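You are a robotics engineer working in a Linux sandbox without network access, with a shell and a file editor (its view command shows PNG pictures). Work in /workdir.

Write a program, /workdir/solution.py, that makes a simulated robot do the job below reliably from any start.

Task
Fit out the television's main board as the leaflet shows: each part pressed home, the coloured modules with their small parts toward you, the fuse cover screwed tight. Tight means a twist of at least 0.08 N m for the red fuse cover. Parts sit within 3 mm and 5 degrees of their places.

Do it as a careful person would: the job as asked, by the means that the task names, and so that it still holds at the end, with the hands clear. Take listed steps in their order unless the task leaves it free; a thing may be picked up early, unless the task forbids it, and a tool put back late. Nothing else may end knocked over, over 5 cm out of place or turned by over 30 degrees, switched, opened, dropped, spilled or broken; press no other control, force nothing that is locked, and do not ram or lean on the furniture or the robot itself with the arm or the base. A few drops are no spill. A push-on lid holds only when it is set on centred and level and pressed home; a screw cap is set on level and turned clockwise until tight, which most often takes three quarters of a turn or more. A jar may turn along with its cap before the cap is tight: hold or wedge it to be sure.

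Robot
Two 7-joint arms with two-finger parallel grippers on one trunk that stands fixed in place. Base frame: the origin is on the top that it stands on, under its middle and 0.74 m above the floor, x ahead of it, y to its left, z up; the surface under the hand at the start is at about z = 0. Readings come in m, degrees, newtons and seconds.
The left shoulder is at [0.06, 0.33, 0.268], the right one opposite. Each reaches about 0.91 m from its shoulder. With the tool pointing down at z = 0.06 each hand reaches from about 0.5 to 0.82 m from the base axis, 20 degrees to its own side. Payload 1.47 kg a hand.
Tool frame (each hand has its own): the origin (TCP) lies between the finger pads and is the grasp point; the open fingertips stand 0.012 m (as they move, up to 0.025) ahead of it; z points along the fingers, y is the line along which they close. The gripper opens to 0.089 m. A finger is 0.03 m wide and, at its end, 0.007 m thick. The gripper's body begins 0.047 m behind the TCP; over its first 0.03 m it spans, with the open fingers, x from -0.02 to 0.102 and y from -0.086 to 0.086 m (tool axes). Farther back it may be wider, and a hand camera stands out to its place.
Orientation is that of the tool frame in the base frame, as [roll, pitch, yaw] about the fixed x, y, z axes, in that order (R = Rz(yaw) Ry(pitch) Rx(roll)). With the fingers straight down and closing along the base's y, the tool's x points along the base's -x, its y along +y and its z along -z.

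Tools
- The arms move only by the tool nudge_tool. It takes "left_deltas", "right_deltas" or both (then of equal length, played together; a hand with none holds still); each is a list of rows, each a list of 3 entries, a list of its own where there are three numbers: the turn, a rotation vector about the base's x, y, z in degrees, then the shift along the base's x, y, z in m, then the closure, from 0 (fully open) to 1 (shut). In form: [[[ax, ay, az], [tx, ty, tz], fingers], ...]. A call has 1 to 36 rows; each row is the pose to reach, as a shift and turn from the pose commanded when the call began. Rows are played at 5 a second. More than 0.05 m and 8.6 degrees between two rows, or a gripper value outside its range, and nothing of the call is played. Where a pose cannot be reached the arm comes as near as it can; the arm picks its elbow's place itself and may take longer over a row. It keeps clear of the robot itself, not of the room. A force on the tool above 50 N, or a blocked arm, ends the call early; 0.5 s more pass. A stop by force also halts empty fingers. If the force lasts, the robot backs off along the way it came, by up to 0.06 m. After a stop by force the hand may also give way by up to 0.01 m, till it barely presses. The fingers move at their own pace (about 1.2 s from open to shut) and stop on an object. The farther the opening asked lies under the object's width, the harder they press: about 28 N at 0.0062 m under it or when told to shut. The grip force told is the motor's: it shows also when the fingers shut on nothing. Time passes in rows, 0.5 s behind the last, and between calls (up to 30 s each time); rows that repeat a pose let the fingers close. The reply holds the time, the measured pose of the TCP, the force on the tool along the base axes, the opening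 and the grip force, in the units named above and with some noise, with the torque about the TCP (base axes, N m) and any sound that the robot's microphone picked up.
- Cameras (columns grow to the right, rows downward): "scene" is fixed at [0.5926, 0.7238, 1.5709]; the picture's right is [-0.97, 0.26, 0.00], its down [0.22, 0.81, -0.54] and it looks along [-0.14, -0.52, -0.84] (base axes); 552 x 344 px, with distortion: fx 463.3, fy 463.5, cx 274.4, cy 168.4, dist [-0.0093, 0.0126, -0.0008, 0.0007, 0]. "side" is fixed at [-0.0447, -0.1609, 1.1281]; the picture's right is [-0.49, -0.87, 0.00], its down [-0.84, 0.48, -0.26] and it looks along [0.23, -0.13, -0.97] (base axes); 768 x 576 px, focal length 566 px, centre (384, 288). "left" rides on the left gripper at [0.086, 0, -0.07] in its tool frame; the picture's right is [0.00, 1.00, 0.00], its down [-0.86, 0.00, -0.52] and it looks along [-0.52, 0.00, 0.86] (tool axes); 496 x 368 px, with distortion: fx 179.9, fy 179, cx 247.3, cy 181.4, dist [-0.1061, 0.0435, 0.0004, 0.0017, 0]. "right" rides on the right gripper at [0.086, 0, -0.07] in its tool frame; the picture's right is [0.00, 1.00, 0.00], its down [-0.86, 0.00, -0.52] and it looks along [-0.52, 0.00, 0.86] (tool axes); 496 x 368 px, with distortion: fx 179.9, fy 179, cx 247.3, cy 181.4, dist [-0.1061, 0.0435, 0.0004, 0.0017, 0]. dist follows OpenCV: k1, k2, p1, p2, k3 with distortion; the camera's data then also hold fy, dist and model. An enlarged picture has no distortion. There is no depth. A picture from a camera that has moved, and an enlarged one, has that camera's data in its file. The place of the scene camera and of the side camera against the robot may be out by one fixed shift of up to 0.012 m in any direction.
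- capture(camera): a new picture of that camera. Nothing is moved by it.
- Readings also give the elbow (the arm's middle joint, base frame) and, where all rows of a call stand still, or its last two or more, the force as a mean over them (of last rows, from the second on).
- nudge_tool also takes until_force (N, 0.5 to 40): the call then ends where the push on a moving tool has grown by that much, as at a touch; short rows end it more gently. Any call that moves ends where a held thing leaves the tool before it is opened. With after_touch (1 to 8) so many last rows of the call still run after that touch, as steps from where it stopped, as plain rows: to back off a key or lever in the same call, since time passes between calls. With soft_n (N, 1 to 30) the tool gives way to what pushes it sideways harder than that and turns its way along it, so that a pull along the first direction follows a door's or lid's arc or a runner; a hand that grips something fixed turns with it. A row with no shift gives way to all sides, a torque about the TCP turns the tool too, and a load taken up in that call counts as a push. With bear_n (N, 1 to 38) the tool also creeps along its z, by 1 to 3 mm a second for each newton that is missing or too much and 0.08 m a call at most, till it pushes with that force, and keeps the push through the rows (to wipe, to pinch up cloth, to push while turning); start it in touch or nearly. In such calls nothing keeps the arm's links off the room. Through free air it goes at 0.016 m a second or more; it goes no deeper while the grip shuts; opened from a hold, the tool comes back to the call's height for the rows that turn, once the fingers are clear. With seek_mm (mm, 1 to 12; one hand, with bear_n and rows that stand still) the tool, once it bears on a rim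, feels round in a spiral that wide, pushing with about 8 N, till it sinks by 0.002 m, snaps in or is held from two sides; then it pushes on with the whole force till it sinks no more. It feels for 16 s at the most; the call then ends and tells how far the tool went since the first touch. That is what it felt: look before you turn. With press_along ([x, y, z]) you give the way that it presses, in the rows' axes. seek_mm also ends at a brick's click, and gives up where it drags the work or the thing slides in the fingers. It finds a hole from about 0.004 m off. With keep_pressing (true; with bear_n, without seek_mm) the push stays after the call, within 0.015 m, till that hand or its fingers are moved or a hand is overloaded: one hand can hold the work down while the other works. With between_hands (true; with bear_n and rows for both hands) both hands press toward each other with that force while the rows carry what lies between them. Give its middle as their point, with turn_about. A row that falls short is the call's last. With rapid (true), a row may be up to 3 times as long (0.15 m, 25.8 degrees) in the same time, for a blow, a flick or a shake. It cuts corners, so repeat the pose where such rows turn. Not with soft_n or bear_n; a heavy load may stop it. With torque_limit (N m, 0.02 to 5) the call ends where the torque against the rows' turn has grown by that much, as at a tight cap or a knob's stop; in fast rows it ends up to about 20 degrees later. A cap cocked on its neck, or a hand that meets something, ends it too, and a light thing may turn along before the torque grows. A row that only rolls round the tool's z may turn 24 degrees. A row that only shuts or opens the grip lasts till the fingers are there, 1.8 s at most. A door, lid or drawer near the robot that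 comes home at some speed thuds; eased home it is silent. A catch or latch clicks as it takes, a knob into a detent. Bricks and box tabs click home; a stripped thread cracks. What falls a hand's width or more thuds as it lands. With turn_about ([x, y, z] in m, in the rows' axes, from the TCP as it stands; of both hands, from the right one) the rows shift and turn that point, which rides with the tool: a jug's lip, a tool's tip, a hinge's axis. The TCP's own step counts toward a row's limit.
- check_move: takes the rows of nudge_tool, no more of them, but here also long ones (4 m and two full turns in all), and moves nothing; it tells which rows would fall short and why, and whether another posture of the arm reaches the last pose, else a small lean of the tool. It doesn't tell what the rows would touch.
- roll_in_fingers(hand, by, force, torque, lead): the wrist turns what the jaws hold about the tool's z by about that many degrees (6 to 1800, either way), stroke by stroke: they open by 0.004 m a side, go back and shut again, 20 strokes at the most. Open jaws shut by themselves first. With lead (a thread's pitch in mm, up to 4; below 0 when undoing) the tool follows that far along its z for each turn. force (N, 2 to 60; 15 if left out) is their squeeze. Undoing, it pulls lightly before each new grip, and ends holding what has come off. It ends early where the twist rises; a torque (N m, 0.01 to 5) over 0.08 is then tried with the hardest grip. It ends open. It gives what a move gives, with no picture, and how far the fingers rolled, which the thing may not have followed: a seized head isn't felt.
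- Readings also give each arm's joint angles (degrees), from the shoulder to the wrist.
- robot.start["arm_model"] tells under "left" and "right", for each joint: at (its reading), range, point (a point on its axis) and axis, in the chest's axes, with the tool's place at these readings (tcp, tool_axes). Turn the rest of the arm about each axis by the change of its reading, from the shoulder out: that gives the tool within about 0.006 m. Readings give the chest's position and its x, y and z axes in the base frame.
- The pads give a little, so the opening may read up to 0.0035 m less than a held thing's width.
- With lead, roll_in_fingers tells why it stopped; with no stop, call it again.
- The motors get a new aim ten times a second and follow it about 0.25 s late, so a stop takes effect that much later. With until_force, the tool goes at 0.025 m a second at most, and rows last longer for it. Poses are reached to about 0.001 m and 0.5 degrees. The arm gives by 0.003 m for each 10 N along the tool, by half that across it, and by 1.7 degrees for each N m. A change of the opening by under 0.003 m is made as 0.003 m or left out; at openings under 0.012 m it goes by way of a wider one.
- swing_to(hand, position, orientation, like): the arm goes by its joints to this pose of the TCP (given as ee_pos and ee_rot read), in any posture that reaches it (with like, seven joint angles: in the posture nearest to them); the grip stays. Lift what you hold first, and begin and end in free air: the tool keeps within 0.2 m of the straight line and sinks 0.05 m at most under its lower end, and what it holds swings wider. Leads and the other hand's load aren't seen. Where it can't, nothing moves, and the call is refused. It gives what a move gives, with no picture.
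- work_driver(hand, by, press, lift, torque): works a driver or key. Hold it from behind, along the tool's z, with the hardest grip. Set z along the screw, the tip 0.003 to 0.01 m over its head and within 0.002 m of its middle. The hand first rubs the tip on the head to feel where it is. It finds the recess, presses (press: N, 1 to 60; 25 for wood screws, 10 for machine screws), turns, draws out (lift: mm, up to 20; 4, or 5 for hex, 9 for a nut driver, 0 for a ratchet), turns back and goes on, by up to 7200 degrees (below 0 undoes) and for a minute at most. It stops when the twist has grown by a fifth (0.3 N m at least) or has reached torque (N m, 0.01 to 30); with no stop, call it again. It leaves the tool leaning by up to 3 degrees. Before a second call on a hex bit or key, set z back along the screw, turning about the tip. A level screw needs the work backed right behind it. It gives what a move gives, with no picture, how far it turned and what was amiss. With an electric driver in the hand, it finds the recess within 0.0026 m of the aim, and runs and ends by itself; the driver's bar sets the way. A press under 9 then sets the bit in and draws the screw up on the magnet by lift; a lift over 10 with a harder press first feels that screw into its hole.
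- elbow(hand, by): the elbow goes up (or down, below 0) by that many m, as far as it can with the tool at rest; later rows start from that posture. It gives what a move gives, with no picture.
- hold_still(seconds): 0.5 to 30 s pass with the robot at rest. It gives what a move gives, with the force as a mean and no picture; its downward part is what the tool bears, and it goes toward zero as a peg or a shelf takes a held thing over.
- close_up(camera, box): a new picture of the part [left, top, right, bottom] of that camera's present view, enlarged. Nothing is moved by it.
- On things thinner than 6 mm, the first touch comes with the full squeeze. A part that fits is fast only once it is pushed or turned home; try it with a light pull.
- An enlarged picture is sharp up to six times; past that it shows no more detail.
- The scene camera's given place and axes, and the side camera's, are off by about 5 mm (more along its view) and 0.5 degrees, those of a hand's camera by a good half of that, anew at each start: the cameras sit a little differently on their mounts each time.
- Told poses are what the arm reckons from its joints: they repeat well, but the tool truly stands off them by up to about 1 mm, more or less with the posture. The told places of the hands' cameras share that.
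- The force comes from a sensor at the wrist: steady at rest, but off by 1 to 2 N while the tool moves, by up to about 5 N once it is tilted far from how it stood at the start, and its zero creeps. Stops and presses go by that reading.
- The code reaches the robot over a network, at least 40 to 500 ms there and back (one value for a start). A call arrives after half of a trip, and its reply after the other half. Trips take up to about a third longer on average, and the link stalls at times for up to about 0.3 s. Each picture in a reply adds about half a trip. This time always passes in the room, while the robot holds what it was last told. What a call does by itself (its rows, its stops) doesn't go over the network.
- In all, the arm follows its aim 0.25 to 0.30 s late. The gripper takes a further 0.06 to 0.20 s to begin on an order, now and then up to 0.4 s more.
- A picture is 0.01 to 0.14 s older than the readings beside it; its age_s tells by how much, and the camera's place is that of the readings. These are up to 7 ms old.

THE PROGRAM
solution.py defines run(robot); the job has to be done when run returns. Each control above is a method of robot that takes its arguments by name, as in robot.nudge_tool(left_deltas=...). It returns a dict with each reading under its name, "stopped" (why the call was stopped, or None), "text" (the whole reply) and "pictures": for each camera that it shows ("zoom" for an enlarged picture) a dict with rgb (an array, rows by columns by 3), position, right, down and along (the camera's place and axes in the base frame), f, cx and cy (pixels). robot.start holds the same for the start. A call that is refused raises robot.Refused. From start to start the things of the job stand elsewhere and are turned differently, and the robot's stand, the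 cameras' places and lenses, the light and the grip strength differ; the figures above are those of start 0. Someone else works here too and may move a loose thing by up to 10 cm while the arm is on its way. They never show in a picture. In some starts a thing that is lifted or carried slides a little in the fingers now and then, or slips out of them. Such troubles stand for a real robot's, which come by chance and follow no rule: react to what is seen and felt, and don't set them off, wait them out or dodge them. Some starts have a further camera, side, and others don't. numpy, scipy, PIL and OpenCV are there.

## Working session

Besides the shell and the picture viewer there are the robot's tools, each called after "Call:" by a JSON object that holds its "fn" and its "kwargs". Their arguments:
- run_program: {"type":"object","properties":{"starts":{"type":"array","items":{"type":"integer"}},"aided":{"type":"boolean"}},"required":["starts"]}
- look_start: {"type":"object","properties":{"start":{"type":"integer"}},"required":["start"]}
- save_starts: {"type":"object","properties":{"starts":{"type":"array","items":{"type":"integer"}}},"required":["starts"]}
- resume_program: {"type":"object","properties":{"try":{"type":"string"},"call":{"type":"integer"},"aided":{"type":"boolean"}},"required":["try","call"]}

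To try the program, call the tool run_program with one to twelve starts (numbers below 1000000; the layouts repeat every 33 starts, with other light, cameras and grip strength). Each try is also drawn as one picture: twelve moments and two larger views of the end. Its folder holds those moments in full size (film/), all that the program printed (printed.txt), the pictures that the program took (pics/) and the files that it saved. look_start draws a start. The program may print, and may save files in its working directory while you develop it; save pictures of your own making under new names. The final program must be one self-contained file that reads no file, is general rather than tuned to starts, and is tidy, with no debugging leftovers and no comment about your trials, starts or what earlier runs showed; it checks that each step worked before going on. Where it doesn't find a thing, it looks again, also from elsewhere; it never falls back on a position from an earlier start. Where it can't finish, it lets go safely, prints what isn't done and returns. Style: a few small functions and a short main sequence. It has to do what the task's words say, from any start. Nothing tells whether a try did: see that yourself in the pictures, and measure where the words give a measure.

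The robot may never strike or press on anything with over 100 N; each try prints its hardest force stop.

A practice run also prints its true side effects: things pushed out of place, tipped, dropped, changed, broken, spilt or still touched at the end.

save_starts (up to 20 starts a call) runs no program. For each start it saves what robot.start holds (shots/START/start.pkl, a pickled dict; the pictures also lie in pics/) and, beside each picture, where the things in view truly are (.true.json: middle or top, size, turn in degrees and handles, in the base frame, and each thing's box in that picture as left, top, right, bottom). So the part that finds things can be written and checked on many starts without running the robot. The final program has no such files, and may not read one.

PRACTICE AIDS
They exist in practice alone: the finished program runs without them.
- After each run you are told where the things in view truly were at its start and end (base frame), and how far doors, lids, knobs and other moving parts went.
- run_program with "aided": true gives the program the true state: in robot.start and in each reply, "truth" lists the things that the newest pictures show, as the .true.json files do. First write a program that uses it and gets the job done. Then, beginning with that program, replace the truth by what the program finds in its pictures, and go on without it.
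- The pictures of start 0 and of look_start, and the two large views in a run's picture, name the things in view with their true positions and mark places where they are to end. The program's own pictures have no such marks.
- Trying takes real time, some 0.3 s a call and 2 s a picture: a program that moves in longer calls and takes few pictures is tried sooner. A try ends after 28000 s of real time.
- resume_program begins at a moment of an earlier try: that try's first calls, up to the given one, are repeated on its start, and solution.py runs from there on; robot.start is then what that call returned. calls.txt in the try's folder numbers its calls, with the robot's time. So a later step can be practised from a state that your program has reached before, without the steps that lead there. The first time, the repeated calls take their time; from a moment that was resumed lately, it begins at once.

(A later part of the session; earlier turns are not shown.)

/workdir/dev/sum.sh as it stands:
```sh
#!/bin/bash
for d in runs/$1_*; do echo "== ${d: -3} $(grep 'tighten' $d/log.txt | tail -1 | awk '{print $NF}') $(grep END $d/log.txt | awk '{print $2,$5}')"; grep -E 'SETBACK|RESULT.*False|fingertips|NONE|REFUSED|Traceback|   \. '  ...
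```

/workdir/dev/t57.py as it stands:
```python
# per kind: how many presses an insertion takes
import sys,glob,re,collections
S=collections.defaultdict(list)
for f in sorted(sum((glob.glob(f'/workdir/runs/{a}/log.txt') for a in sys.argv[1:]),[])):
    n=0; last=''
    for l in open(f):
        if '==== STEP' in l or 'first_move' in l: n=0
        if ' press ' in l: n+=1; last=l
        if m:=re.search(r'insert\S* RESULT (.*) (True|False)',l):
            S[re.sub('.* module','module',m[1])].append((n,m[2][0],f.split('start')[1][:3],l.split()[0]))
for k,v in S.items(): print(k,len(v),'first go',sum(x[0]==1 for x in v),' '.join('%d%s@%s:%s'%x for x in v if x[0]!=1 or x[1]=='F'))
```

Call:
{"fn": "run_program", "kwargs": {"starts": [454,455,456,457,458,459,460,461]}}

```text
start 454: the program ran to its end; ended at 3557 s after 2197 calls; force stops 0; side effects: none; picture: runs/031_start454/film.png
truly, at the start (base frame, m): long fuse middle [0.287, -0.325, 0.022], turned -90.0 degrees; copper shield can middle [0.133, 0.524, 0.027], turned -59.0 degrees; copper shield can middle [0.476, 0.257, 0.027], turned 5.0 degrees; red plug-in module middle [0.347, 0.342, 0.032], turned -90.0 degrees; yellow plug-in module middle [0.287, 0.428, 0.032], turned -90.0 degrees; blue plug-in module middle [0.407, 0.428, 0.032], turned -90.0 degrees; green plug-in module middle [0.407, 0.342, 0.032], turned -90.0 degrees; white plug-in module middle [0.347, 0.428, 0.032], turned -90.0 degrees; tuner module middle [0.508, 0.515, 0.009], turned 67.0 degrees; orange relay middle [0.251, -0.303, 0.013], turned -175.0 degrees; orange relay middle [0.237, 0.024, 0.009], turned -171.0 degrees; flyback transformer middle [0.636, -0.302, 0.016], turned -138.0 degrees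; power transformer middle [0.183, -0.374, 0.018], turned -99.0 degrees; smoothing capacitor middle [0.513, -0.309, 0.012], turned -32.0 degrees; smoothing capacitor middle [0.195, -0.161, 0.012], turned 88.0 degrees; heat sink middle [0.606, -0.189, 0.009], turned 136.0 degrees
truly, at the end (base frame, m): long fuse middle [0.294, 0.015, 0.046], turned -31.0 degrees; copper shield can middle [0.365, 0.182, 0.055], turned 90.0 degrees; copper shield can middle [0.365, 0.105, 0.055], turned 90.0 degrees; red plug-in module middle [0.432, 0.185, 0.054], turned -90.0 degrees; yellow plug-in module middle [0.432, 0.118, 0.054], turned -90.0 degrees; blue plug-in module middle [0.433, 0.051, 0.054], turned -91.0 degrees; green plug-in module middle [0.365, 0.182, 0.054], turned -90.0 degrees; white plug-in module middle [0.365, 0.105, 0.054], turned -91.0 degrees; tuner module middle [0.294, 0.18, 0.053], turned 90.0 degrees; orange relay middle [0.294, 0.068, 0.047], turned 90.0 degrees; orange relay middle [0.294, 0.115, 0.047], turned -90.0 degrees; flyback transformer middle [0.432, -0.068, 0.059], turned -90.0 degrees; power transformer middle [0.295, -0.058, 0.052], turned 89.0 degrees; smoothing capacitor middle [0.365, -0.018, 0.049], turned 59.0 degrees; smoothing capacitor middle [0.365, -0.07, 0.049], turned -54.0 degrees; heat sink middle [0.432, -0.01, 0.045], turned 90.0 degrees

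start 455: the program ran to its end; ended at 2826 s after 1805 calls; force stops 0; side effects: none; picture: runs/031_start455/film.png
truly, at the start (base frame, m): long fuse middle [0.287, -0.425, 0.022], turned -90.0 degrees; copper shield can middle [0.492, 0.343, 0.027], turned 135.0 degrees; copper shield can middle [0.522, 0.229, 0.027], turned -68.0 degrees; red plug-in module middle [0.347, 0.242, 0.032], turned -90.0 degrees; yellow plug-in module middle [0.287, 0.328, 0.032], turned -90.0 degrees; blue plug-in module middle [0.407, 0.328, 0.032], turned -90.0 degrees; green plug-in module middle [0.407, 0.242, 0.032], turned -90.0 degrees; white plug-in module middle [0.347, 0.328, 0.032], turned -90.0 degrees; tuner module middle [0.234, 0.376, 0.012], turned -153.0 degrees; orange relay middle [0.48, -0.454, 0.009], turned 8.0 degrees; orange relay middle [0.243, -0.113, 0.009], turned -47.0 degrees; flyback transformer middle [0.5, -0.156, 0.016], turned 48.0 degrees; power transformer middle [0.247, -0.354, 0.022], turned -33.0 degrees; smoothing capacitor middle [0.126, -0.172, 0.012], turned 141.0 degrees; smoothing capacitor middle [0.207, -0.496, 0.012], turned 109.0 degrees; heat sink middle [0.529, -0.345, 0.009], turned 64.0 degrees
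truly, at the end (base frame, m): long fuse middle [0.294, -0.085, 0.046], turned -31.0 degrees; copper shield can middle [0.365, 0.082, 0.055], turned 90.0 degrees; copper shield can middle [0.365, 0.005, 0.055], turned -90.0 degrees; red plug-in module middle [0.432, 0.085, 0.054], turned -90.0 degrees; yellow plug-in module middle [0.432, 0.018, 0.054], turned -90.0 degrees; blue plug-in module middle [0.432, -0.049, 0.054], turned -90.0 degrees; green plug-in module middle [0.365, 0.082, 0.054], turned -90.0 degrees; white plug-in module middle [0.365, 0.005, 0.054], turned -91.0 degrees; tuner module middle [0.294, 0.08, 0.053], turned -90.0 degrees; orange relay middle [0.294, -0.032, 0.047], turned -90.0 degrees; orange relay middle [0.294, 0.015, 0.048], turned -90.0 degrees; flyback transformer middle [0.432, -0.168, 0.06], turned -90.0 degrees; power transformer middle [0.294, -0.158, 0.052], turned -90.0 degrees; smoothing capacitor middle [0.365, -0.118, 0.049], turned 3.0 degrees; smoothing capacitor middle [0.365, -0.17, 0.049], turned 2.0 degrees; heat sink middle [0.365, -0.062, 0.045], turned 90.0 degrees

start 456: the program ran to its end; ended at 3198 s after 1792 calls; force stops 1, the hardest at 50 N; side effects: none; picture: runs/031_start456/film.png
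truly, at the start (base frame, m): long fuse middle [0.287, -0.325, 0.022], turned -90.0 degrees; copper shield can middle [0.504, 0.285, 0.027], turned -86.0 degrees; copper shield can middle [0.518, 0.166, 0.027], turned 103.0 degrees; red plug-in module middle [0.347, 0.342, 0.032], turned -90.0 degrees; yellow plug-in module middle [0.287, 0.428, 0.032], turned -90.0 degrees; blue plug-in module middle [0.407, 0.428, 0.032], turned -90.0 degrees; green plug-in module middle [0.407, 0.342, 0.032], turned -90.0 degrees; white plug-in module middle [0.347, 0.428, 0.032], turned -90.0 degrees; tuner module middle [0.324, 0.276, 0.013], turned 82.0 degrees; orange relay middle [0.547, -0.344, 0.009], turned 82.0 degrees; orange relay middle [0.344, -0.4, 0.009], turned 88.0 degrees; flyback transformer middle [0.249, -0.192, 0.019], turned -37.0 degrees; power transformer middle [0.414, -0.457, 0.018], turned 91.0 degrees; smoothing capacitor middle [0.512, -0.058, 0.012], turned 144.0 degrees; smoothing capacitor middle [0.098, -0.207, 0.012], turned -176.0 degrees; heat sink middle [0.481, -0.207, 0.009], turned 175.0 degrees
truly, at the end (base frame, m): copper shield can middle [0.365, 0.182, 0.055], turned -90.0 degrees; copper shield can middle [0.365, 0.105, 0.055], turned 90.0 degrees; red plug-in module middle [0.432, 0.185, 0.054], turned -90.0 degrees; yellow plug-in module middle [0.432, 0.118, 0.054], turned -90.0 degrees; blue plug-in module middle [0.432, 0.051, 0.054], turned -90.0 degrees; green plug-in module middle [0.365, 0.182, 0.054], turned -90.0 degrees; white plug-in module middle [0.365, 0.105, 0.054], turned -90.0 degrees; tuner module middle [0.294, 0.18, 0.053], turned -90.0 degrees; orange relay middle [0.294, 0.068, 0.047], turned 90.0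 degrees; orange relay middle [0.294, 0.115, 0.047], turned 90.0 degrees; flyback transformer middle [0.432, -0.068, 0.059], turned 90.0 degrees; power transformer middle [0.294, -0.058, 0.052], turned 90.0 degrees; smoothing capacitor middle [0.365, -0.018, 0.049], turned -179.0 degrees; smoothing capacitor middle [0.365, -0.07, 0.049], turned -131.0 degrees; heat sink middle [0.365, 0.038, 0.045], turned -90.0 degrees; heat sink middle [0.432, -0.01, 0.045], turned 90.0 degrees

start 457: the program ran to its end; ended at 2916 s after 1650 calls; force stops 0; side effects: none; picture: runs/031_start457/film.png
truly, at the start (base frame, m): long fuse middle [0.287, -0.425, 0.022], turned -90.0 degrees; copper shield can middle [0.623, 0.336, 0.027], turned 165.0 degrees; copper shield can middle [0.496, 0.013, 0.027], turned 169.0 degrees; red plug-in module middle [0.347, 0.242, 0.032], turned -90.0 degrees; yellow plug-in module middle [0.287, 0.328, 0.032], turned -90.0 degrees; blue plug-in module middle [0.407, 0.328, 0.032], turned -90.0 degrees; green plug-in module middle [0.407, 0.242, 0.032], turned -90.0 degrees; white plug-in module middle [0.347, 0.328, 0.032], turned -90.0 degrees; tuner module middle [0.121, 0.205, 0.009], turned 6.0 degrees; orange relay middle [0.389, -0.43, 0.015], turned -60.0 degrees; orange relay middle [0.641, -0.369, 0.009], turned 149.0 degrees; flyback transformer middle [0.461, -0.324, 0.016], turned 14.0 degrees; power transformer middle [0.219, -0.264, 0.018], turned -39.0 degrees; smoothing capacitor middle [0.459, -0.391, 0.012], turned -101.0 degrees; smoothing capacitor middle [0.208, -0.479, 0.012], turned 137.0 degrees; heat sink middle [0.218, -0.119, 0.009], turned 161.0 degrees
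truly, at the end (base frame, m): long fuse middle [0.294, -0.085, 0.046], turned -29.0 degrees; copper shield can middle [0.365, 0.082, 0.055], turned 90.0 degrees; copper shield can middle [0.365, 0.005, 0.055], turned 90.0 degrees; red plug-in module middle [0.432, 0.085, 0.054], turned -90.0 degrees; yellow plug-in module middle [0.432, 0.018, 0.054], turned -90.0 degrees; blue plug-in module middle [0.432, -0.049, 0.054], turned -90.0 degrees; green plug-in module middle [0.365, 0.082, 0.054], turned -90.0 degrees; white plug-in module middle [0.365, 0.005, 0.054], turned -89.0 degrees; tuner module middle [0.294, 0.08, 0.053], turned 90.0 degrees; orange relay middle [0.294, 0.015, 0.047], turned 90.0 degrees; orange relay middle [0.294, -0.032, 0.047], turned -90.0 degrees; flyback transformer middle [0.432, -0.168, 0.059], turned -90.0 degrees; power transformer middle [0.294, -0.158, 0.052], turned 90.0 degrees; smoothing capacitor middle [0.365, -0.118, 0.049], turned 117.0 degrees; smoothing capacitor middle [0.365, -0.17, 0.049], turned 58.0 degrees; heat sink middle [0.365, -0.062, 0.045], turned -90.0 degrees

start 458: the program ran to its end; ended at 3377 s after 1831 calls; force stops 0; side effects: none; picture: runs/031_start458/film.png
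truly, at the start (base frame, m): long fuse middle [0.287, -0.325, 0.022], turned -90.0 degrees; copper shield can middle [0.166, 0.444, 0.027], turned -18.0 degrees; copper shield can middle [0.536, 0.284, 0.027], turned 29.0 degrees; red plug-in module middle [0.347, 0.342, 0.032], turned -90.0 degrees; yellow plug-in module middle [0.287, 0.428, 0.032], turned -90.0 degrees; blue plug-in module middle [0.407, 0.428, 0.032], turned -90.0 degrees; green plug-in module middle [0.407, 0.342, 0.032], turned -90.0 degrees; white plug-in module middle [0.347, 0.428, 0.032], turned -90.0 degrees; tuner module middle [0.198, 0.138, 0.009], turned 91.0 degrees; orange relay middle [0.534, -0.033, 0.009], turned -173.0 degrees; orange relay middle [0.08, -0.138, 0.009], turned 36.0 degrees; flyback transformer middle [0.187, 0.041, 0.016], turned -6.0 degrees; power transformer middle [0.296, -0.371, 0.021], turned 88.0 degrees; smoothing capacitor middle [0.447, -0.198, 0.012], turned -159.0 degrees; smoothing capacitor middle [0.238, -0.272, 0.012], turned 128.0 degrees; heat sink middle [0.32, -0.435, 0.009], turned -106.0 degrees
truly, at the end (base frame, m): long fuse middle [0.294, 0.015, 0.046], turned -30.0 degrees; copper shield can middle [0.365, 0.182, 0.055], turned -90.0 degrees; copper shield can middle [0.365, 0.105, 0.055], turned 90.0 degrees; red plug-in module middle [0.432, 0.185, 0.054], turned -90.0 degrees; yellow plug-in module middle [0.432, 0.118, 0.054], turned -90.0 degrees; blue plug-in module middle [0.434, 0.051, 0.054], turned -90.0 degrees; green plug-in module middle [0.365, 0.182, 0.054], turned -89.0 degrees; white plug-in module middle [0.365, 0.105, 0.054], turned -91.0 degrees; tuner module middle [0.294, 0.18, 0.053], turned -90.0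 degrees; orange relay middle [0.294, 0.115, 0.047], turned -90.0 degrees; orange relay middle [0.294, 0.069, 0.047], turned -90.0 degrees; flyback transformer middle [0.432, -0.068, 0.059], turned -90.0 degrees; power transformer middle [0.294, -0.058, 0.052], turned -90.0 degrees; smoothing capacitor middle [0.365, -0.018, 0.049], turned -150.0 degrees; smoothing capacitor middle [0.365, -0.07, 0.049], turned -60.0 degrees; heat sink middle [0.365, 0.038, 0.045], turned -90.0 degrees

start 459: the program ran to its end; ended at 2661 s after 1641 calls; force stops 0; side effects: none; picture: runs/031_start459/film.png
truly, at the start (base frame, m): long fuse middle [0.287, -0.325, 0.022], turned -90.0 degrees; copper shield can middle [0.649, 0.414, 0.027], turned -48.0 degrees; copper shield can middle [0.511, 0.233, 0.027], turned -116.0 degrees; red plug-in module middle [0.347, 0.342, 0.032], turned -90.0 degrees; yellow plug-in module middle [0.287, 0.428, 0.032], turned -90.0 degrees; blue plug-in module middle [0.407, 0.428, 0.032], turned -90.0 degrees; green plug-in module middle [0.407, 0.342, 0.032], turned -90.0 degrees; white plug-in module middle [0.347, 0.428, 0.032], turned -90.0 degrees; tuner module middle [0.51, 0.086, 0.009], turned -164.0 degrees; orange relay middle [0.52, -0.107, 0.009], turned 108.0 degrees; orange relay middle [0.572, -0.317, 0.009], turned -109.0 degrees; flyback transformer middle [0.164, -0.039, 0.016], turned -44.0 degrees; power transformer middle [0.484, -0.297, 0.018], turned -150.0 degrees; smoothing capacitor middle [0.456, -0.212, 0.012], turned -88.0 degrees; smoothing capacitor middle [0.608, -0.177, 0.012], turned 149.0 degrees; heat sink middle [0.544, -0.366, 0.009], turned -96.0 degrees
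truly, at the end (base frame, m): long fuse middle [0.294, 0.015, 0.046], turned -58.0 degrees; copper shield can middle [0.365, 0.182, 0.055], turned -90.0 degrees; copper shield can middle [0.365, 0.106, 0.055], turned -90.0 degrees; red plug-in module middle [0.432, 0.185, 0.054], turned -90.0 degrees; yellow plug-in module middle [0.432, 0.118, 0.055], turned -90.0 degrees; blue plug-in module middle [0.432, 0.051, 0.054], turned -90.0 degrees; green plug-in module middle [0.365, 0.182, 0.054], turned -90.0 degrees; white plug-in module middle [0.365, 0.105, 0.054], turned -90.0 degrees; tuner module middle [0.294, 0.18, 0.053], turned 91.0 degrees; orange relay middle [0.294, 0.115, 0.048], turned -89.0 degrees; orange relay middle [0.294, 0.068, 0.047], turned -90.0 degrees; flyback transformer middle [0.432, -0.068, 0.059], turned 90.0 degrees; power transformer middle [0.294, -0.058, 0.052], turned -90.0 degrees; smoothing capacitor middle [0.365, -0.018, 0.049], turned -59.0 degrees; smoothing capacitor middle [0.365, -0.07, 0.049], turned 60.0 degrees; heat sink middle [0.365, 0.038, 0.045], turned 90.0 degrees

start 460: the program ran to its end; ended at 2775 s after 1700 calls; force stops 2, the hardest at 50 N; side effects: none; picture: runs/031_start460/film.png
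truly, at the start (base frame, m): copper shield can middle [0.578, 0.119, 0.027], turned -12.0 degrees; copper shield can middle [0.504, -0.078, 0.027], turned -49.0 degrees; red plug-in module middle [0.347, 0.142, 0.032], turned -90.0 degrees; yellow plug-in module middle [0.287, 0.228, 0.032], turned -90.0 degrees; blue plug-in module middle [0.407, 0.228, 0.032], turned -90.0 degrees; green plug-in module middle [0.407, 0.142, 0.032], turned -90.0 degrees; white plug-in module middle [0.347, 0.228, 0.032], turned -90.0 degrees; tuner module middle [0.113, 0.128, 0.009], turned -55.0 degrees; orange relay middle [0.166, -0.375, 0.009], turned 84.0 degrees; orange relay middle [0.293, -0.617, 0.009], turned -176.0 degrees; flyback transformer middle [0.185, -0.45, 0.016], turned -135.0 degrees; power transformer middle [0.443, -0.543, 0.018], turned 91.0 degrees; smoothing capacitor middle [0.186, -0.126, 0.012], turned 61.0 degrees; smoothing capacitor middle [0.4, -0.355, 0.012], turned 77.0 degrees; heat sink middle [0.509, -0.207, 0.009], turned -63.0 degrees; heat sink middle [0.515, -0.545, 0.009], turned -143.0 degrees
truly, at the end (base frame, m): copper shield can middle [0.365, -0.018, 0.055], turned 90.0 degrees; copper shield can middle [0.365, -0.095, 0.055], turned -90.0 degrees; red plug-in module middle [0.432, -0.015, 0.054], turned -90.0 degrees; yellow plug-in module middle [0.432, -0.082, 0.054], turned -90.0 degrees; blue plug-in module middle [0.433, -0.149, 0.054], turned -90.0 degrees; green plug-in module middle [0.365, -0.018, 0.054], turned -90.0 degrees; white plug-in module middle [0.365, -0.095, 0.054], turned -90.0 degrees; tuner module middle [0.295, -0.02, 0.053], turned 90.0 degrees; orange relay middle [0.294, -0.085, 0.047],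 turned -90.0 degrees; orange relay middle [0.294, -0.132, 0.047], turned -90.0 degrees; flyback transformer middle [0.432, -0.268, 0.06], turned -89.0 degrees; power transformer middle [0.295, -0.258, 0.052], turned 90.0 degrees; smoothing capacitor middle [0.365, -0.27, 0.049], turned -179.0 degrees; smoothing capacitor middle [0.365, -0.218, 0.049], turned -29.0 degrees; heat sink middle [0.432, -0.21, 0.045], turned 90.0 degrees; heat sink middle [0.365, -0.162, 0.045], turned 89.0 degrees

start 461: the program ran to its end; ended at 3593 s after 2093 calls; force stops 0; side effects: none; picture: runs/031_start461/film.png
truly, at the start (base frame, m): copper shield can middle [0.154, 0.25, 0.027], turned 63.0 degrees; copper shield can middle [0.507, 0.009, 0.027], turned 11.0 degrees; red plug-in module middle [0.347, 0.192, 0.032], turned -90.0 degrees; yellow plug-in module middle [0.287, 0.278, 0.032], turned -90.0 degrees; blue plug-in module middle [0.407, 0.278, 0.032], turned -90.0 degrees; green plug-in module middle [0.407, 0.192, 0.032], turned -90.0 degrees; white plug-in module middle [0.347, 0.278, 0.032], turned -90.0 degrees; tuner module middle [0.153, 0.05, 0.009], turned -59.0 degrees; orange relay middle [0.202, -0.547, 0.009], turned -55.0 degrees; orange relay middle [0.169, -0.324, 0.009], turned 36.0 degrees; flyback transformer middle [0.168, -0.124, 0.016], turned 115.0 degrees; power transformer middle [0.44, -0.574, 0.018], turned -32.0 degrees; smoothing capacitor middle [0.54, -0.058, 0.012], turned 105.0 degrees; smoothing capacitor middle [0.163, -0.261, 0.012], turned 156.0 degrees; heat sink middle [0.466, -0.42, 0.009], turned -95.0 degrees; heat sink middle [0.53, -0.426, 0.009], turned 71.0 degrees
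truly, at the end (base frame, m): copper shield can middle [0.365, 0.033, 0.055], turned 90.0 degrees; copper shield can middle [0.365, -0.045, 0.055], turned -90.0 degrees; red plug-in module middle [0.432, 0.035, 0.054], turned -90.0 degrees; yellow plug-in module middle [0.432, -0.032, 0.054], turned -90.0 degrees; blue plug-in module middle [0.432, -0.099, 0.054], turned -91.0 degrees; green plug-in module middle [0.365, 0.032, 0.054], turned -90.0 degrees; white plug-in module middle [0.365, -0.045, 0.054], turned -90.0 degrees; tuner module middle [0.294, 0.03, 0.053], turned 91.0 degrees; orange relay middle [0.294, -0.082, 0.047], turned 90.0 degrees; orange relay middle [0.294, -0.034, 0.047], turned -90.0 degrees; flyback transformer middle [0.432, -0.218, 0.059], turned 90.0 degrees; power transformer middle [0.294, -0.207, 0.052], turned 90.0 degrees; smoothing capacitor middle [0.365, -0.168, 0.049], turned 2.0 degrees; smoothing capacitor middle [0.365, -0.22, 0.049], turned -111.0 degrees; heat sink middle [0.432, -0.16, 0.045], turned -90.0 degrees; heat sink middle [0.365, -0.112, 0.045], turned -90.0 degrees
```

```bash
cd /workdir; export OMP_NUM_THREADS=1 OPENBLAS_NUM_THREADS=1; bash dev/sum.sh 031 2>&1 | cut -c1-170; cat runs/031_*/printed.txt | head
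```

```text
== 454 True 3557 3700
 475 718 SETBACK the flyback transformer isn't where it was
 656 1016 SETBACK the heat sink slipped out of the fingers
1005 1545 SETBACK the shield can slipped out of the fingers
1212 1920 SETBACK the capacitor slipped out of the fingers
1511 2386 SETBACK the tuner slipped out of the fingers
1588 2504 SETBACK the tuner slipped out of the fingers
== 455 True 2826 3055
 609 875 insert(4s) RESULT heat sink False
 633 910 press_with_fingertips True
1185 1770 insert(3s) RESULT tuner False
1210 1804 press_with_fingertips True
1575 2384 SETBACK the fuse cover isn't where it was
== 456 True 3198 3309
 381 652 SETBACK the red module slipped out of the fingers
 818 1384 . nudge_tool stopped in row 2 (left hand): the force on the tool passed its limit at 50 []
1014 1760 SETBACK the capacitor slipped out of the fingers
1653 2961 SETBACK the power transformer isn't where it was
== 457 True 2916 3107
== 458 True 3377 3445
 296 523 SETBACK the blue module slipped out of the fingers
 338 598 press_with_fingertips True
 451 794 SETBACK the flyback transformer slipped out of the fingers
 926 1628 SETBACK the shield can slipped out of the fingers
1685 3111 SETBACK the power transformer isn't where it was
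1730 3202 SETBACK the power transformer slipped out of the fingers
== 459 True 2661 2941
== 460 True 2775 2994
 407 619 . nudge_tool stopped in row 2 (left hand): the force on the tool passed its limit at 50 []
 804 1250 . nudge_tool stopped in row 3 (left hand): the force on the tool passed its limit at 50 []
1151 1850 SETBACK the tuner slipped out of the fingers
== 461 True 3593 3677
 185 327 REFUSED swing_to it found no way there; nothing moved
 185 327 SETBACK swing_to was refused: it found no way there; nothing moved
 433 724 insert(6s) RESULT blue module False
 624 1025 SETBACK the flyback transformer isn't where it was
 846 1386 insert(4s) RESULT heat sink False
 879 1438 press_with_fingertips True
 899 1473 SETBACK the heat sink slipped out of the fingers
1409 2371 SETBACK the tuner slipped out of the fingers
1660 2784 SETBACK the right arm didn't arrive: None
1702 2852 SETBACK the relay slipped out of the fingers
1896 3184 SETBACK the right hand met something: stopped in row 2 (right hand): the force on the tool changed by as much as was ask
module 40 first go 38 4F@461:433 3T@461:508
flyback transformer 8 first go 8 
heat sink 16 first go 14 2F@455:609 2F@461:846
shield can 16 first go 16 
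capacitor 16 first go 15 2T@461:1283
tuner 8 first go 6 2F@455:1185 2T@456:1305
relay 16 first go 16 
fuse 8 first go 7 3T@460:1549
power transformer 8 first go 8 
nudge blue modu 031458 z 107 moved   2 lands   0 [ 70 -12]
nudge red modul 031456 z  94 moved   0 lands   1 [ -7 283]
nudge tuner     031461 z 105 moved   0 lands   2 [-203  131]
nudge tuner     031460 z 110 moved   0 lands  12 [-187  239]
nudge flyback t 031458 z 114 moved   0 lands  15 [-176  -45]
nudge tuner     031454 z 107 moved   0 lands  20 [147 450]
nudge power tra 031458 z  94 moved   0 lands  23 [-112 -478]
nudge relay     031461 z 107 moved   1 lands  55 [-100 -448]
nudge capacitor 031456 z  84 moved   0 lands  68 [-237 -189]
nudge capacitor 031454 z 152 moved   0 lands 326 [ 153 -374]
swing heat sink 031461 z 112 moved  17 lands   8 [ 165 -356]
swing tuner     031454 z 160 moved  37 lands  53 [-134  162]
swing shield ca 031458 z 149 moved  39 lands 137 [-190  266]
swing shield ca 031454 z 139 moved   0 lands 148 [ 91 417]
swing heat sink 031454 z 104 moved  34 lands 195 [  90 -455]
```

```bash
cd /workdir; for a in 456:818 460:407 460:804; do awk -v c=${a#*:} '$1>=c-12 && $1<=c+6' runs/031_start${a%:*}/log.txt | grep "press\|touch\|RESULT\|nudge" | cut -c1-230; echo; done; awk '$1>=150 && $1<=510' runs/031_start461/log.txt | grep -v "survey\|inspect" | cut -c1-190 | head -70
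```

```text
 806  1367 touch_down   by [-0.2  0.2 -4.2] force [-0.4  0.5 -0.5] over floor 10.7
 818  1384    . nudge_tool stopped in row 2 (left hand): the force on the tool passed its limit at 50  []
 818  1384 press   SNAP 7.5:3 6.9:6 6.4:8 5.8:12 4.9:14 4.9:16 3.9:19 3.8:24 3.8:26 3.7:30 3.6:34 0.7:1 xy [-0.4  0.2] left [-1.3 -0.6  0.7]
 822  1388 insert(2s) RESULT green module True

 407   619    . nudge_tool stopped in row 2 (left hand): the force on the tool passed its limit at 50  []
 407   619 press   SNAP 8.4:2 7.5:5 7.0:7 6.6:10 6.5:12 5.4:13 4.9:16 4.6:19 4.5:20 4.5:23 4.5:27 4.4:30 0.7:1 xy [-0.8  0.3] left [ 0.4 -1.   0.7]
 411   623 insert(2s) RESULT red module True

 794  1238 touch_down   by [-0.5 -0.3 -4.2] force [-0.2 -0.5 -0.6] over floor 10.3
 804  1250    . nudge_tool stopped in row 3 (left hand): the force on the tool passed its limit at 50  []
 804  1250 press   SNAP 7.3:2 6.8:6 6.1:9 6.0:10 6.0:15 5.6:17 4.4:19 4.4:22 4.3:25 1.4:0 xy [-0.3  1.2] left [ 0.  -0.8  0.5]
 808  1254 insert(2s) RESULT white module True

 185   327    REFUSED swing_to it found no way there; nothing moved
 185   327 SETBACK swing_to was refused: it found no way there; nothing moved
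 317   546 first_move left stopovers 0 cost 1.3 lean 0/0 w 12.0 open 26/26 tool [-0. -0. 62.] to [433.  -98.4  28.5]
 326   565 take   sup 0.71 refined [ 0.2  0.2 -0.3 -0.1 -0.4  0. ] opening 12.2
 337   580 check_hold   sup 0.34 0.57 change [ 5.4 -0.7  6.1 -0.1  5.8  0.1] z[  0  10 100] 
 339   583 line_up   sup 0.64 socket [-0.3  0.3  0.7]
 342   588 touch_down   by [ 0.6 -0.3 -8.1] force [-0.1  0.2  0.5] over floor 7.0
 360   612 press   nosnap 4.0:4 4.0:7 4.0:10 3.9:13 3.9:16 3.9:17 3.8:20 3.2:21 2.0:22 1.5:23 1.3:24 0.8:26 0.6:28 0.5:31 0.4:34 0.3:36 0.2:38 0.7:0 xy [ 0.1 -3.3] left [ 2.2 -0.1  0.2]
 363   620 check_hold   sup 0.46 0.55 change [-0.3 -0.5  0.2  0.6 -0.1 -0.3] z[ -1   0 100] 
 365   623 line_up   sup 0.64 socket [-0.2  0.2  0.2]
 368   628 touch_down   by [  0.1  -0.2 -10.9] force [-0.2 -0.1  0.2] over floor 4.1
 383   648 press   nosnap 1.1:4 1.1:8 1.0:10 1.0:12 1.0:16 0.9:19 0.9:22 0.9:24 0.9:27 0.8:30 0.8:31 0.7:33 0.7:36 0.7:38 0.8:0 xy [0.  0.7] left [ 2.2 -0.3  0.3]
 386   655 check_hold   sup 0.54 0.58 change [-0.1  0.2  0.1 -0.5  0.   0.2] z[  1  -1 100] 
 388   658 line_up   sup 0.66 socket [-0.1  0.1  0.4]
 391   663 touch_down   by [ -1.   -0.3 -11.8] force [0.  0.1 0.1] over floor 3.4
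 406   684 press   nosnap 0.4:4 0.4:7 0.3:10 0.2:13 0.2:16 0.1:19 0.1:21 0.1:23 0.0:26 0.0:28 -0.1:30 -0.1:33 -0.1:37 -0.2:39 0.1:1 xy [0.5 1. ] left [1.1 0.  0.7]
 409   691 check_hold   sup 0.47 0.57 change [ 0.2  0.5 -0.  -0.3  0.7  0. ] z[  0   2 100] 
 411   694 line_up   sup 0.68 socket [-0.2  0.2  0.4]
 414   699 touch_down   by [  0.5   0.4 -11.2] force [ 0.1 -0.2  0.5] over floor 3.6
 429   720 press   nosnap 0.6:4 0.6:8 0.5:10 0.5:13 0.5:16 0.4:18 0.4:22 0.0:24 0.0:27 -0.1:27 -0.1:32 -0.3:34 -0.4:36 -0.4:39 -0.2:1 xy [-0.4  1.4] left [ 2.2 -0.1  0.7]
 433   724 looks_seated   False sup 0.40 misfit [1.7 0.1 1.9] 
 433   724 insert(6s) RESULT blue module False
 442   737 first_move right stopovers 0 cost 8.8 lean 50/45 w 46.0 open 60/60 tool [22.5  0.  48.6] to [433.  -98.4  28.5]
 459   771 take(2s)   sup 0.64 refined [ 0.1 -0.7  1.  -0.4 -0.2 -0.1] opening 46.0
 471   789 check_hold   sup 0.67 0.67 change [-2.6  0.2  1.3 -0.2 -2.4  0.2] z[  4   1 100] 
 473   793 line_up(2s)   sup 0.59 socket [-0.1 -0.3  0.4]
 476   797 touch_down   by [ 0.2  0.2 -4. ] force [-0.1  0.1  0.5] over floor 11.1
 481   804 press   nosnap 8.0:5 8.0:10 7.9:14 7.9:17 8.1:1 xy [0.2 0.3] left [0.1 0.2 0.8]
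 485   809 touch_down   by [ 0.5 -0.2 -4.1] force [-0.6 -0.1  0.5] over floor 10.9
 489   814 press   nosnap 7.8:6 7.8:10 7.8:14 7.9:1 xy [0.3 0.1] left [-0.4  0.   0.9]
 493   820 touch_down   by [ 0.2  0.5 -3.9] force [-0.1  0.1  0.1] over floor 10.9
 504   834 press   SNAP 7.6:4 6.9:6 6.2:10 6.1:13 5.1:16 4.0:18 3.9:22 3.8:26 3.7:30 -0.7:23 -0.5:-0 xy [ 0.2 -0.2] left [ 0.5  2.4 -0.1]
 508   839 looks_seated   True sup 0.80 misfit [0.6 1.2 0.9] 
 508   839 insert(2s) RESULT blue module True
 508   839 ==== STEP 1 yellow module
```

```bash
cd /workdir; export OMP_NUM_THREADS=1 OPENBLAS_NUM_THREADS=1; awk '($1>=1640 && $1<=1670) || ($1>=1860 && $1<=1930)' runs/031_start461/log.txt | cut -c1-210; python3 dev/t64.py 031_start461 1655-1662 1888-1899 183-187
```

```text
1646  2761 take   sup 0.68 refined [-0.2 -0.5 -0.5 -0.9 -0.1  0.1] opening 22.0
1660  2784 SETBACK the right arm didn't arrive: None
1866  3131 check_hold   sup 0.48 0.51 change [0.3 0.3 0.3 0.2 0.2 0. ] z[  0   0 100] 
1868  3134 line_up   sup 0.63 socket [ 0.3 -0.1  0.3]
1871  3140 touch_down   by [ -0.3  -0.2 -21.9] force [ 0.1 -0.2  0.1] over floor 3.3
1875  3146 press   nosnap 0.3:6 0.3:11 0.3:16 0.3:1 xy [0.1 0.3] left [-0.1 -0.3  0.5]
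1879  3150 looks_seated   True sup 0.70 misfit [0.3 0.4 0.6] 
1879  3150 insert(2s) RESULT fuse True
1879  3150 ==== STEP 16 fuse cover
1889  3167 inspect fuse cove [ 641 -336   14] ->  [ 641.1 -335.3   14. ] z[ -2  -1 100] y[  1 100   1]  (fus:0.70)
1889  3167 first_move right stopovers 0 cost 1.9 lean 1/0 w 23.3 open 37/37 tool [-0.  -6.  40.5] to [ 294.7 -134.5   40.9]
1896  3184 SETBACK the right hand met something: stopped in row 2 (right hand): the force on the tool changed by as much as was asked; the commanded pose now lies on the row's line, as far along as the tool got
1896  3184 FORGET fuse cover [ 641. -335.   14.] carry
1912  3209 inspect fuse cove [ 641 -336   15] ->  [ 641.  -335.3   13.8] z[  0   0 100] y[  1 100   0]  (fus:0.66)
1912  3209 survey(2s) missing [] power  [ 442 -574   19]; fuse c [ 641 -335   14]
1923  3227 inspect fuse cove [ 641 -335   14] ->  [ 641.  -335.4   14. ] z[ -1  -1 100] y[  1 100   1]  (fus:0.66)
1923  3227 first_move right stopovers 0 cost 2.0 lean 1/0 w 23.3 open 37/37 tool [-0.  -6.  40.5] to [ 294.7 -134.5   40.9]
183 swing r [ 318 -451  507] q [-36 -33  33 110 -36 105 -48] F [0 0 0] o 88.9 {}  
184 swing r [ 299 -502  481] q [-49 -38  46 131 -56  99 -70] F [ 0 -1  0] o 88.9 {}  
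185 r REFUSED [ 280 -546  446] [-67 -45  62 152 -74  89 -94]
186 swing r [ 318 -532  401] q [-44 -41  36 140 -46  79 -82] F [0 0 0] o 88.9 {}  
187 swing r [ 345 -537  345] q [-47 -48  30 149 -32  55 -97] F [0 0 0] o 88.9 {}  
1655 swing r [ 329 -305  303] q [ 17  26 -41 106  31 144  39] F [ 0 -1 -1] o 22.0 {}  
1656 swing r [ 312 -327  227] q [ 25  39 -50 108  24 139  50] F [ 1  0 -1] o 22.0 {}  
1657 swing r [ 283 -363  184] q [ 34  52 -60 110  17 134  59] F [ 0  0 -1] o 22.0 {}  
1658 swing r [ 262 -406  180] q [ 43  66 -70 112  10 128  69] F [ 0  0 -1] o 22.0 {}  
1659 swing r [ 258 -439  214] q [ 51  80 -79 114   4 124  78] F [ 0  0 -1] o 22.0 {}  
1660 swing r [ 269 -443  275] q [ 57  68 -78 116 -11 121 110] F [ 0 -1 -1] o 22.0 {}  
1661 swing r [ 258 -446  236] q [ 56  71 -77 117  -4 119 110] F [ 0  0 -2] o 22.0 {}  
1662 swing r [ 247 -449  200] q [ 54  73 -75 119   2 116 110] F [ 0  0 -1] o 22.0 {}  
1888 nudge r [ 616 -347  148] q [-21  24  15 101  14  59  75] F [ 0  0 -1] o 88.5 {}  
1890 swing r [ 639 -341  151] q [-17  25  19  98  -9  57  95] F [ 0  0 -1] o 88.5 {}  
1891 nudge r [ 638 -341  151] q [-17  25  19  98  -9  57  95] F [ 0  0 -1] o 88.5 {}  
1893 nudge r [ 639 -341  150] q [-17  26  18  98  -9  58  95] F [ 0  0 -1] o 37.6 {}  
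1894 nudge r [ 640 -342   57] q [-15  33  16 102 -12  45  97] F [ 0  0 -1] o 37.6 {}  
1896 nudge r [ 641 -341   45] q [-15  35  15 102 -11  44  96] F [ 0  0 -1] o 37.6 {'leaf': 36} by [  0.4   0.2 -16.1] ght hand): the force on the tool changed
1897 nudge r [ 640 -341  135] q [-15  26  16  99  -8  55  94] F [ 1  0 -1] o 37.6 {}  
1898 swing r [ 676 -418  231] q [-15  22  10  92 -10  56  59] F [ 0  0 -1] o 37.6 {}  
1899 swing r [ 687 -491  341] q [-15  17   4  85 -13  58  24] F [ 0  0 -1] o 37.6 {}  
```

```bash
cd /workdir; ls; ls src dev | head -120; wc -l src/*.py; cat dev/build.py
```

```text
dev
log.txt
looks.pkl
pics
runs
shots
solution.py
src
src_v1
start0
dev:
against.py
ba.py
ba2.py
boardviews.pkl
bound.pkl
bound2.pkl
build.py
cal13.pkl
cal13.py
caps.py
carve.pkl
carve.py
carve2.py
core.py
cover.log
cover.py
edit.py
em.py
fit_board.py
fit_board2.py
fit_leaf.py
fit_left.py
fit_palette.py
fit_parts.py
found13.pkl
harvest.py
hooks.py
keep.py
label0.py
label1.py
label2.py
layouts.png
layouts.py
lib0.py
looks.py
m.png
m1.png
m2.png
mont.py
old
ortho.py
plot_layouts.py
poses13.pkl
rec.py
room.py
s1.py
s10.py
s11.py
s12.py
s13.py
s14.py
s15.py
s16.py
s2.py
s3.py
s4.py
s5.py
s6.py
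s7.py
s8.py
s9.py
step.sh
sum.sh
t1.py
t10.py
t11.py
t12.py
t13.py
t14.py
t15.py
t16.py
t17.py
t18.py
t19.py
t2.py
t20.py
t21.py
t22.py
t23.py
t24.py
t25.py
t26.py
t27.py
t28.py
t29.py
t3.py
t30.py
t31.py
t32.py
t33.py
t34.py
t35.py
t36.py
t37.py
t38.py
t39.py
t4.py
t40.py
t41.py
t42.py
t43.py
t44.py
t45.py
t46.py
t47.py
t48.py
t49.py
t5.py
t50.py
t51.py
t52.py
t53.py
t54.py
t55.py
t56.py
t57.py
t58.py
t59.py
t6.py
    14 src/00_head.py
   165 src/10_geometry.py
   122 src/15_models.py
    21 src/16_palette.py
   130 src/20_arm.py
   131 src/25_clearance.py
   177 src/30_vision.py
   213 src/35_search.py
   132 src/40_motion.py
   153 src/50_cell.py
   146 src/55_survey.py
   239 src/60_plan.py
    99 src/70_handle.py
   136 src/75_fasten.py
    91 src/80_job.py
    13 src/90_main.py
  1982 total
import sys,glob
files=sorted(glob.glob('/workdir/src/[0-9]*.py'))+sys.argv[1:]
open('/workdir/solution.py','w').write('\n\n'.join(open(f).read().rstrip()+'\n' for f in files))
```

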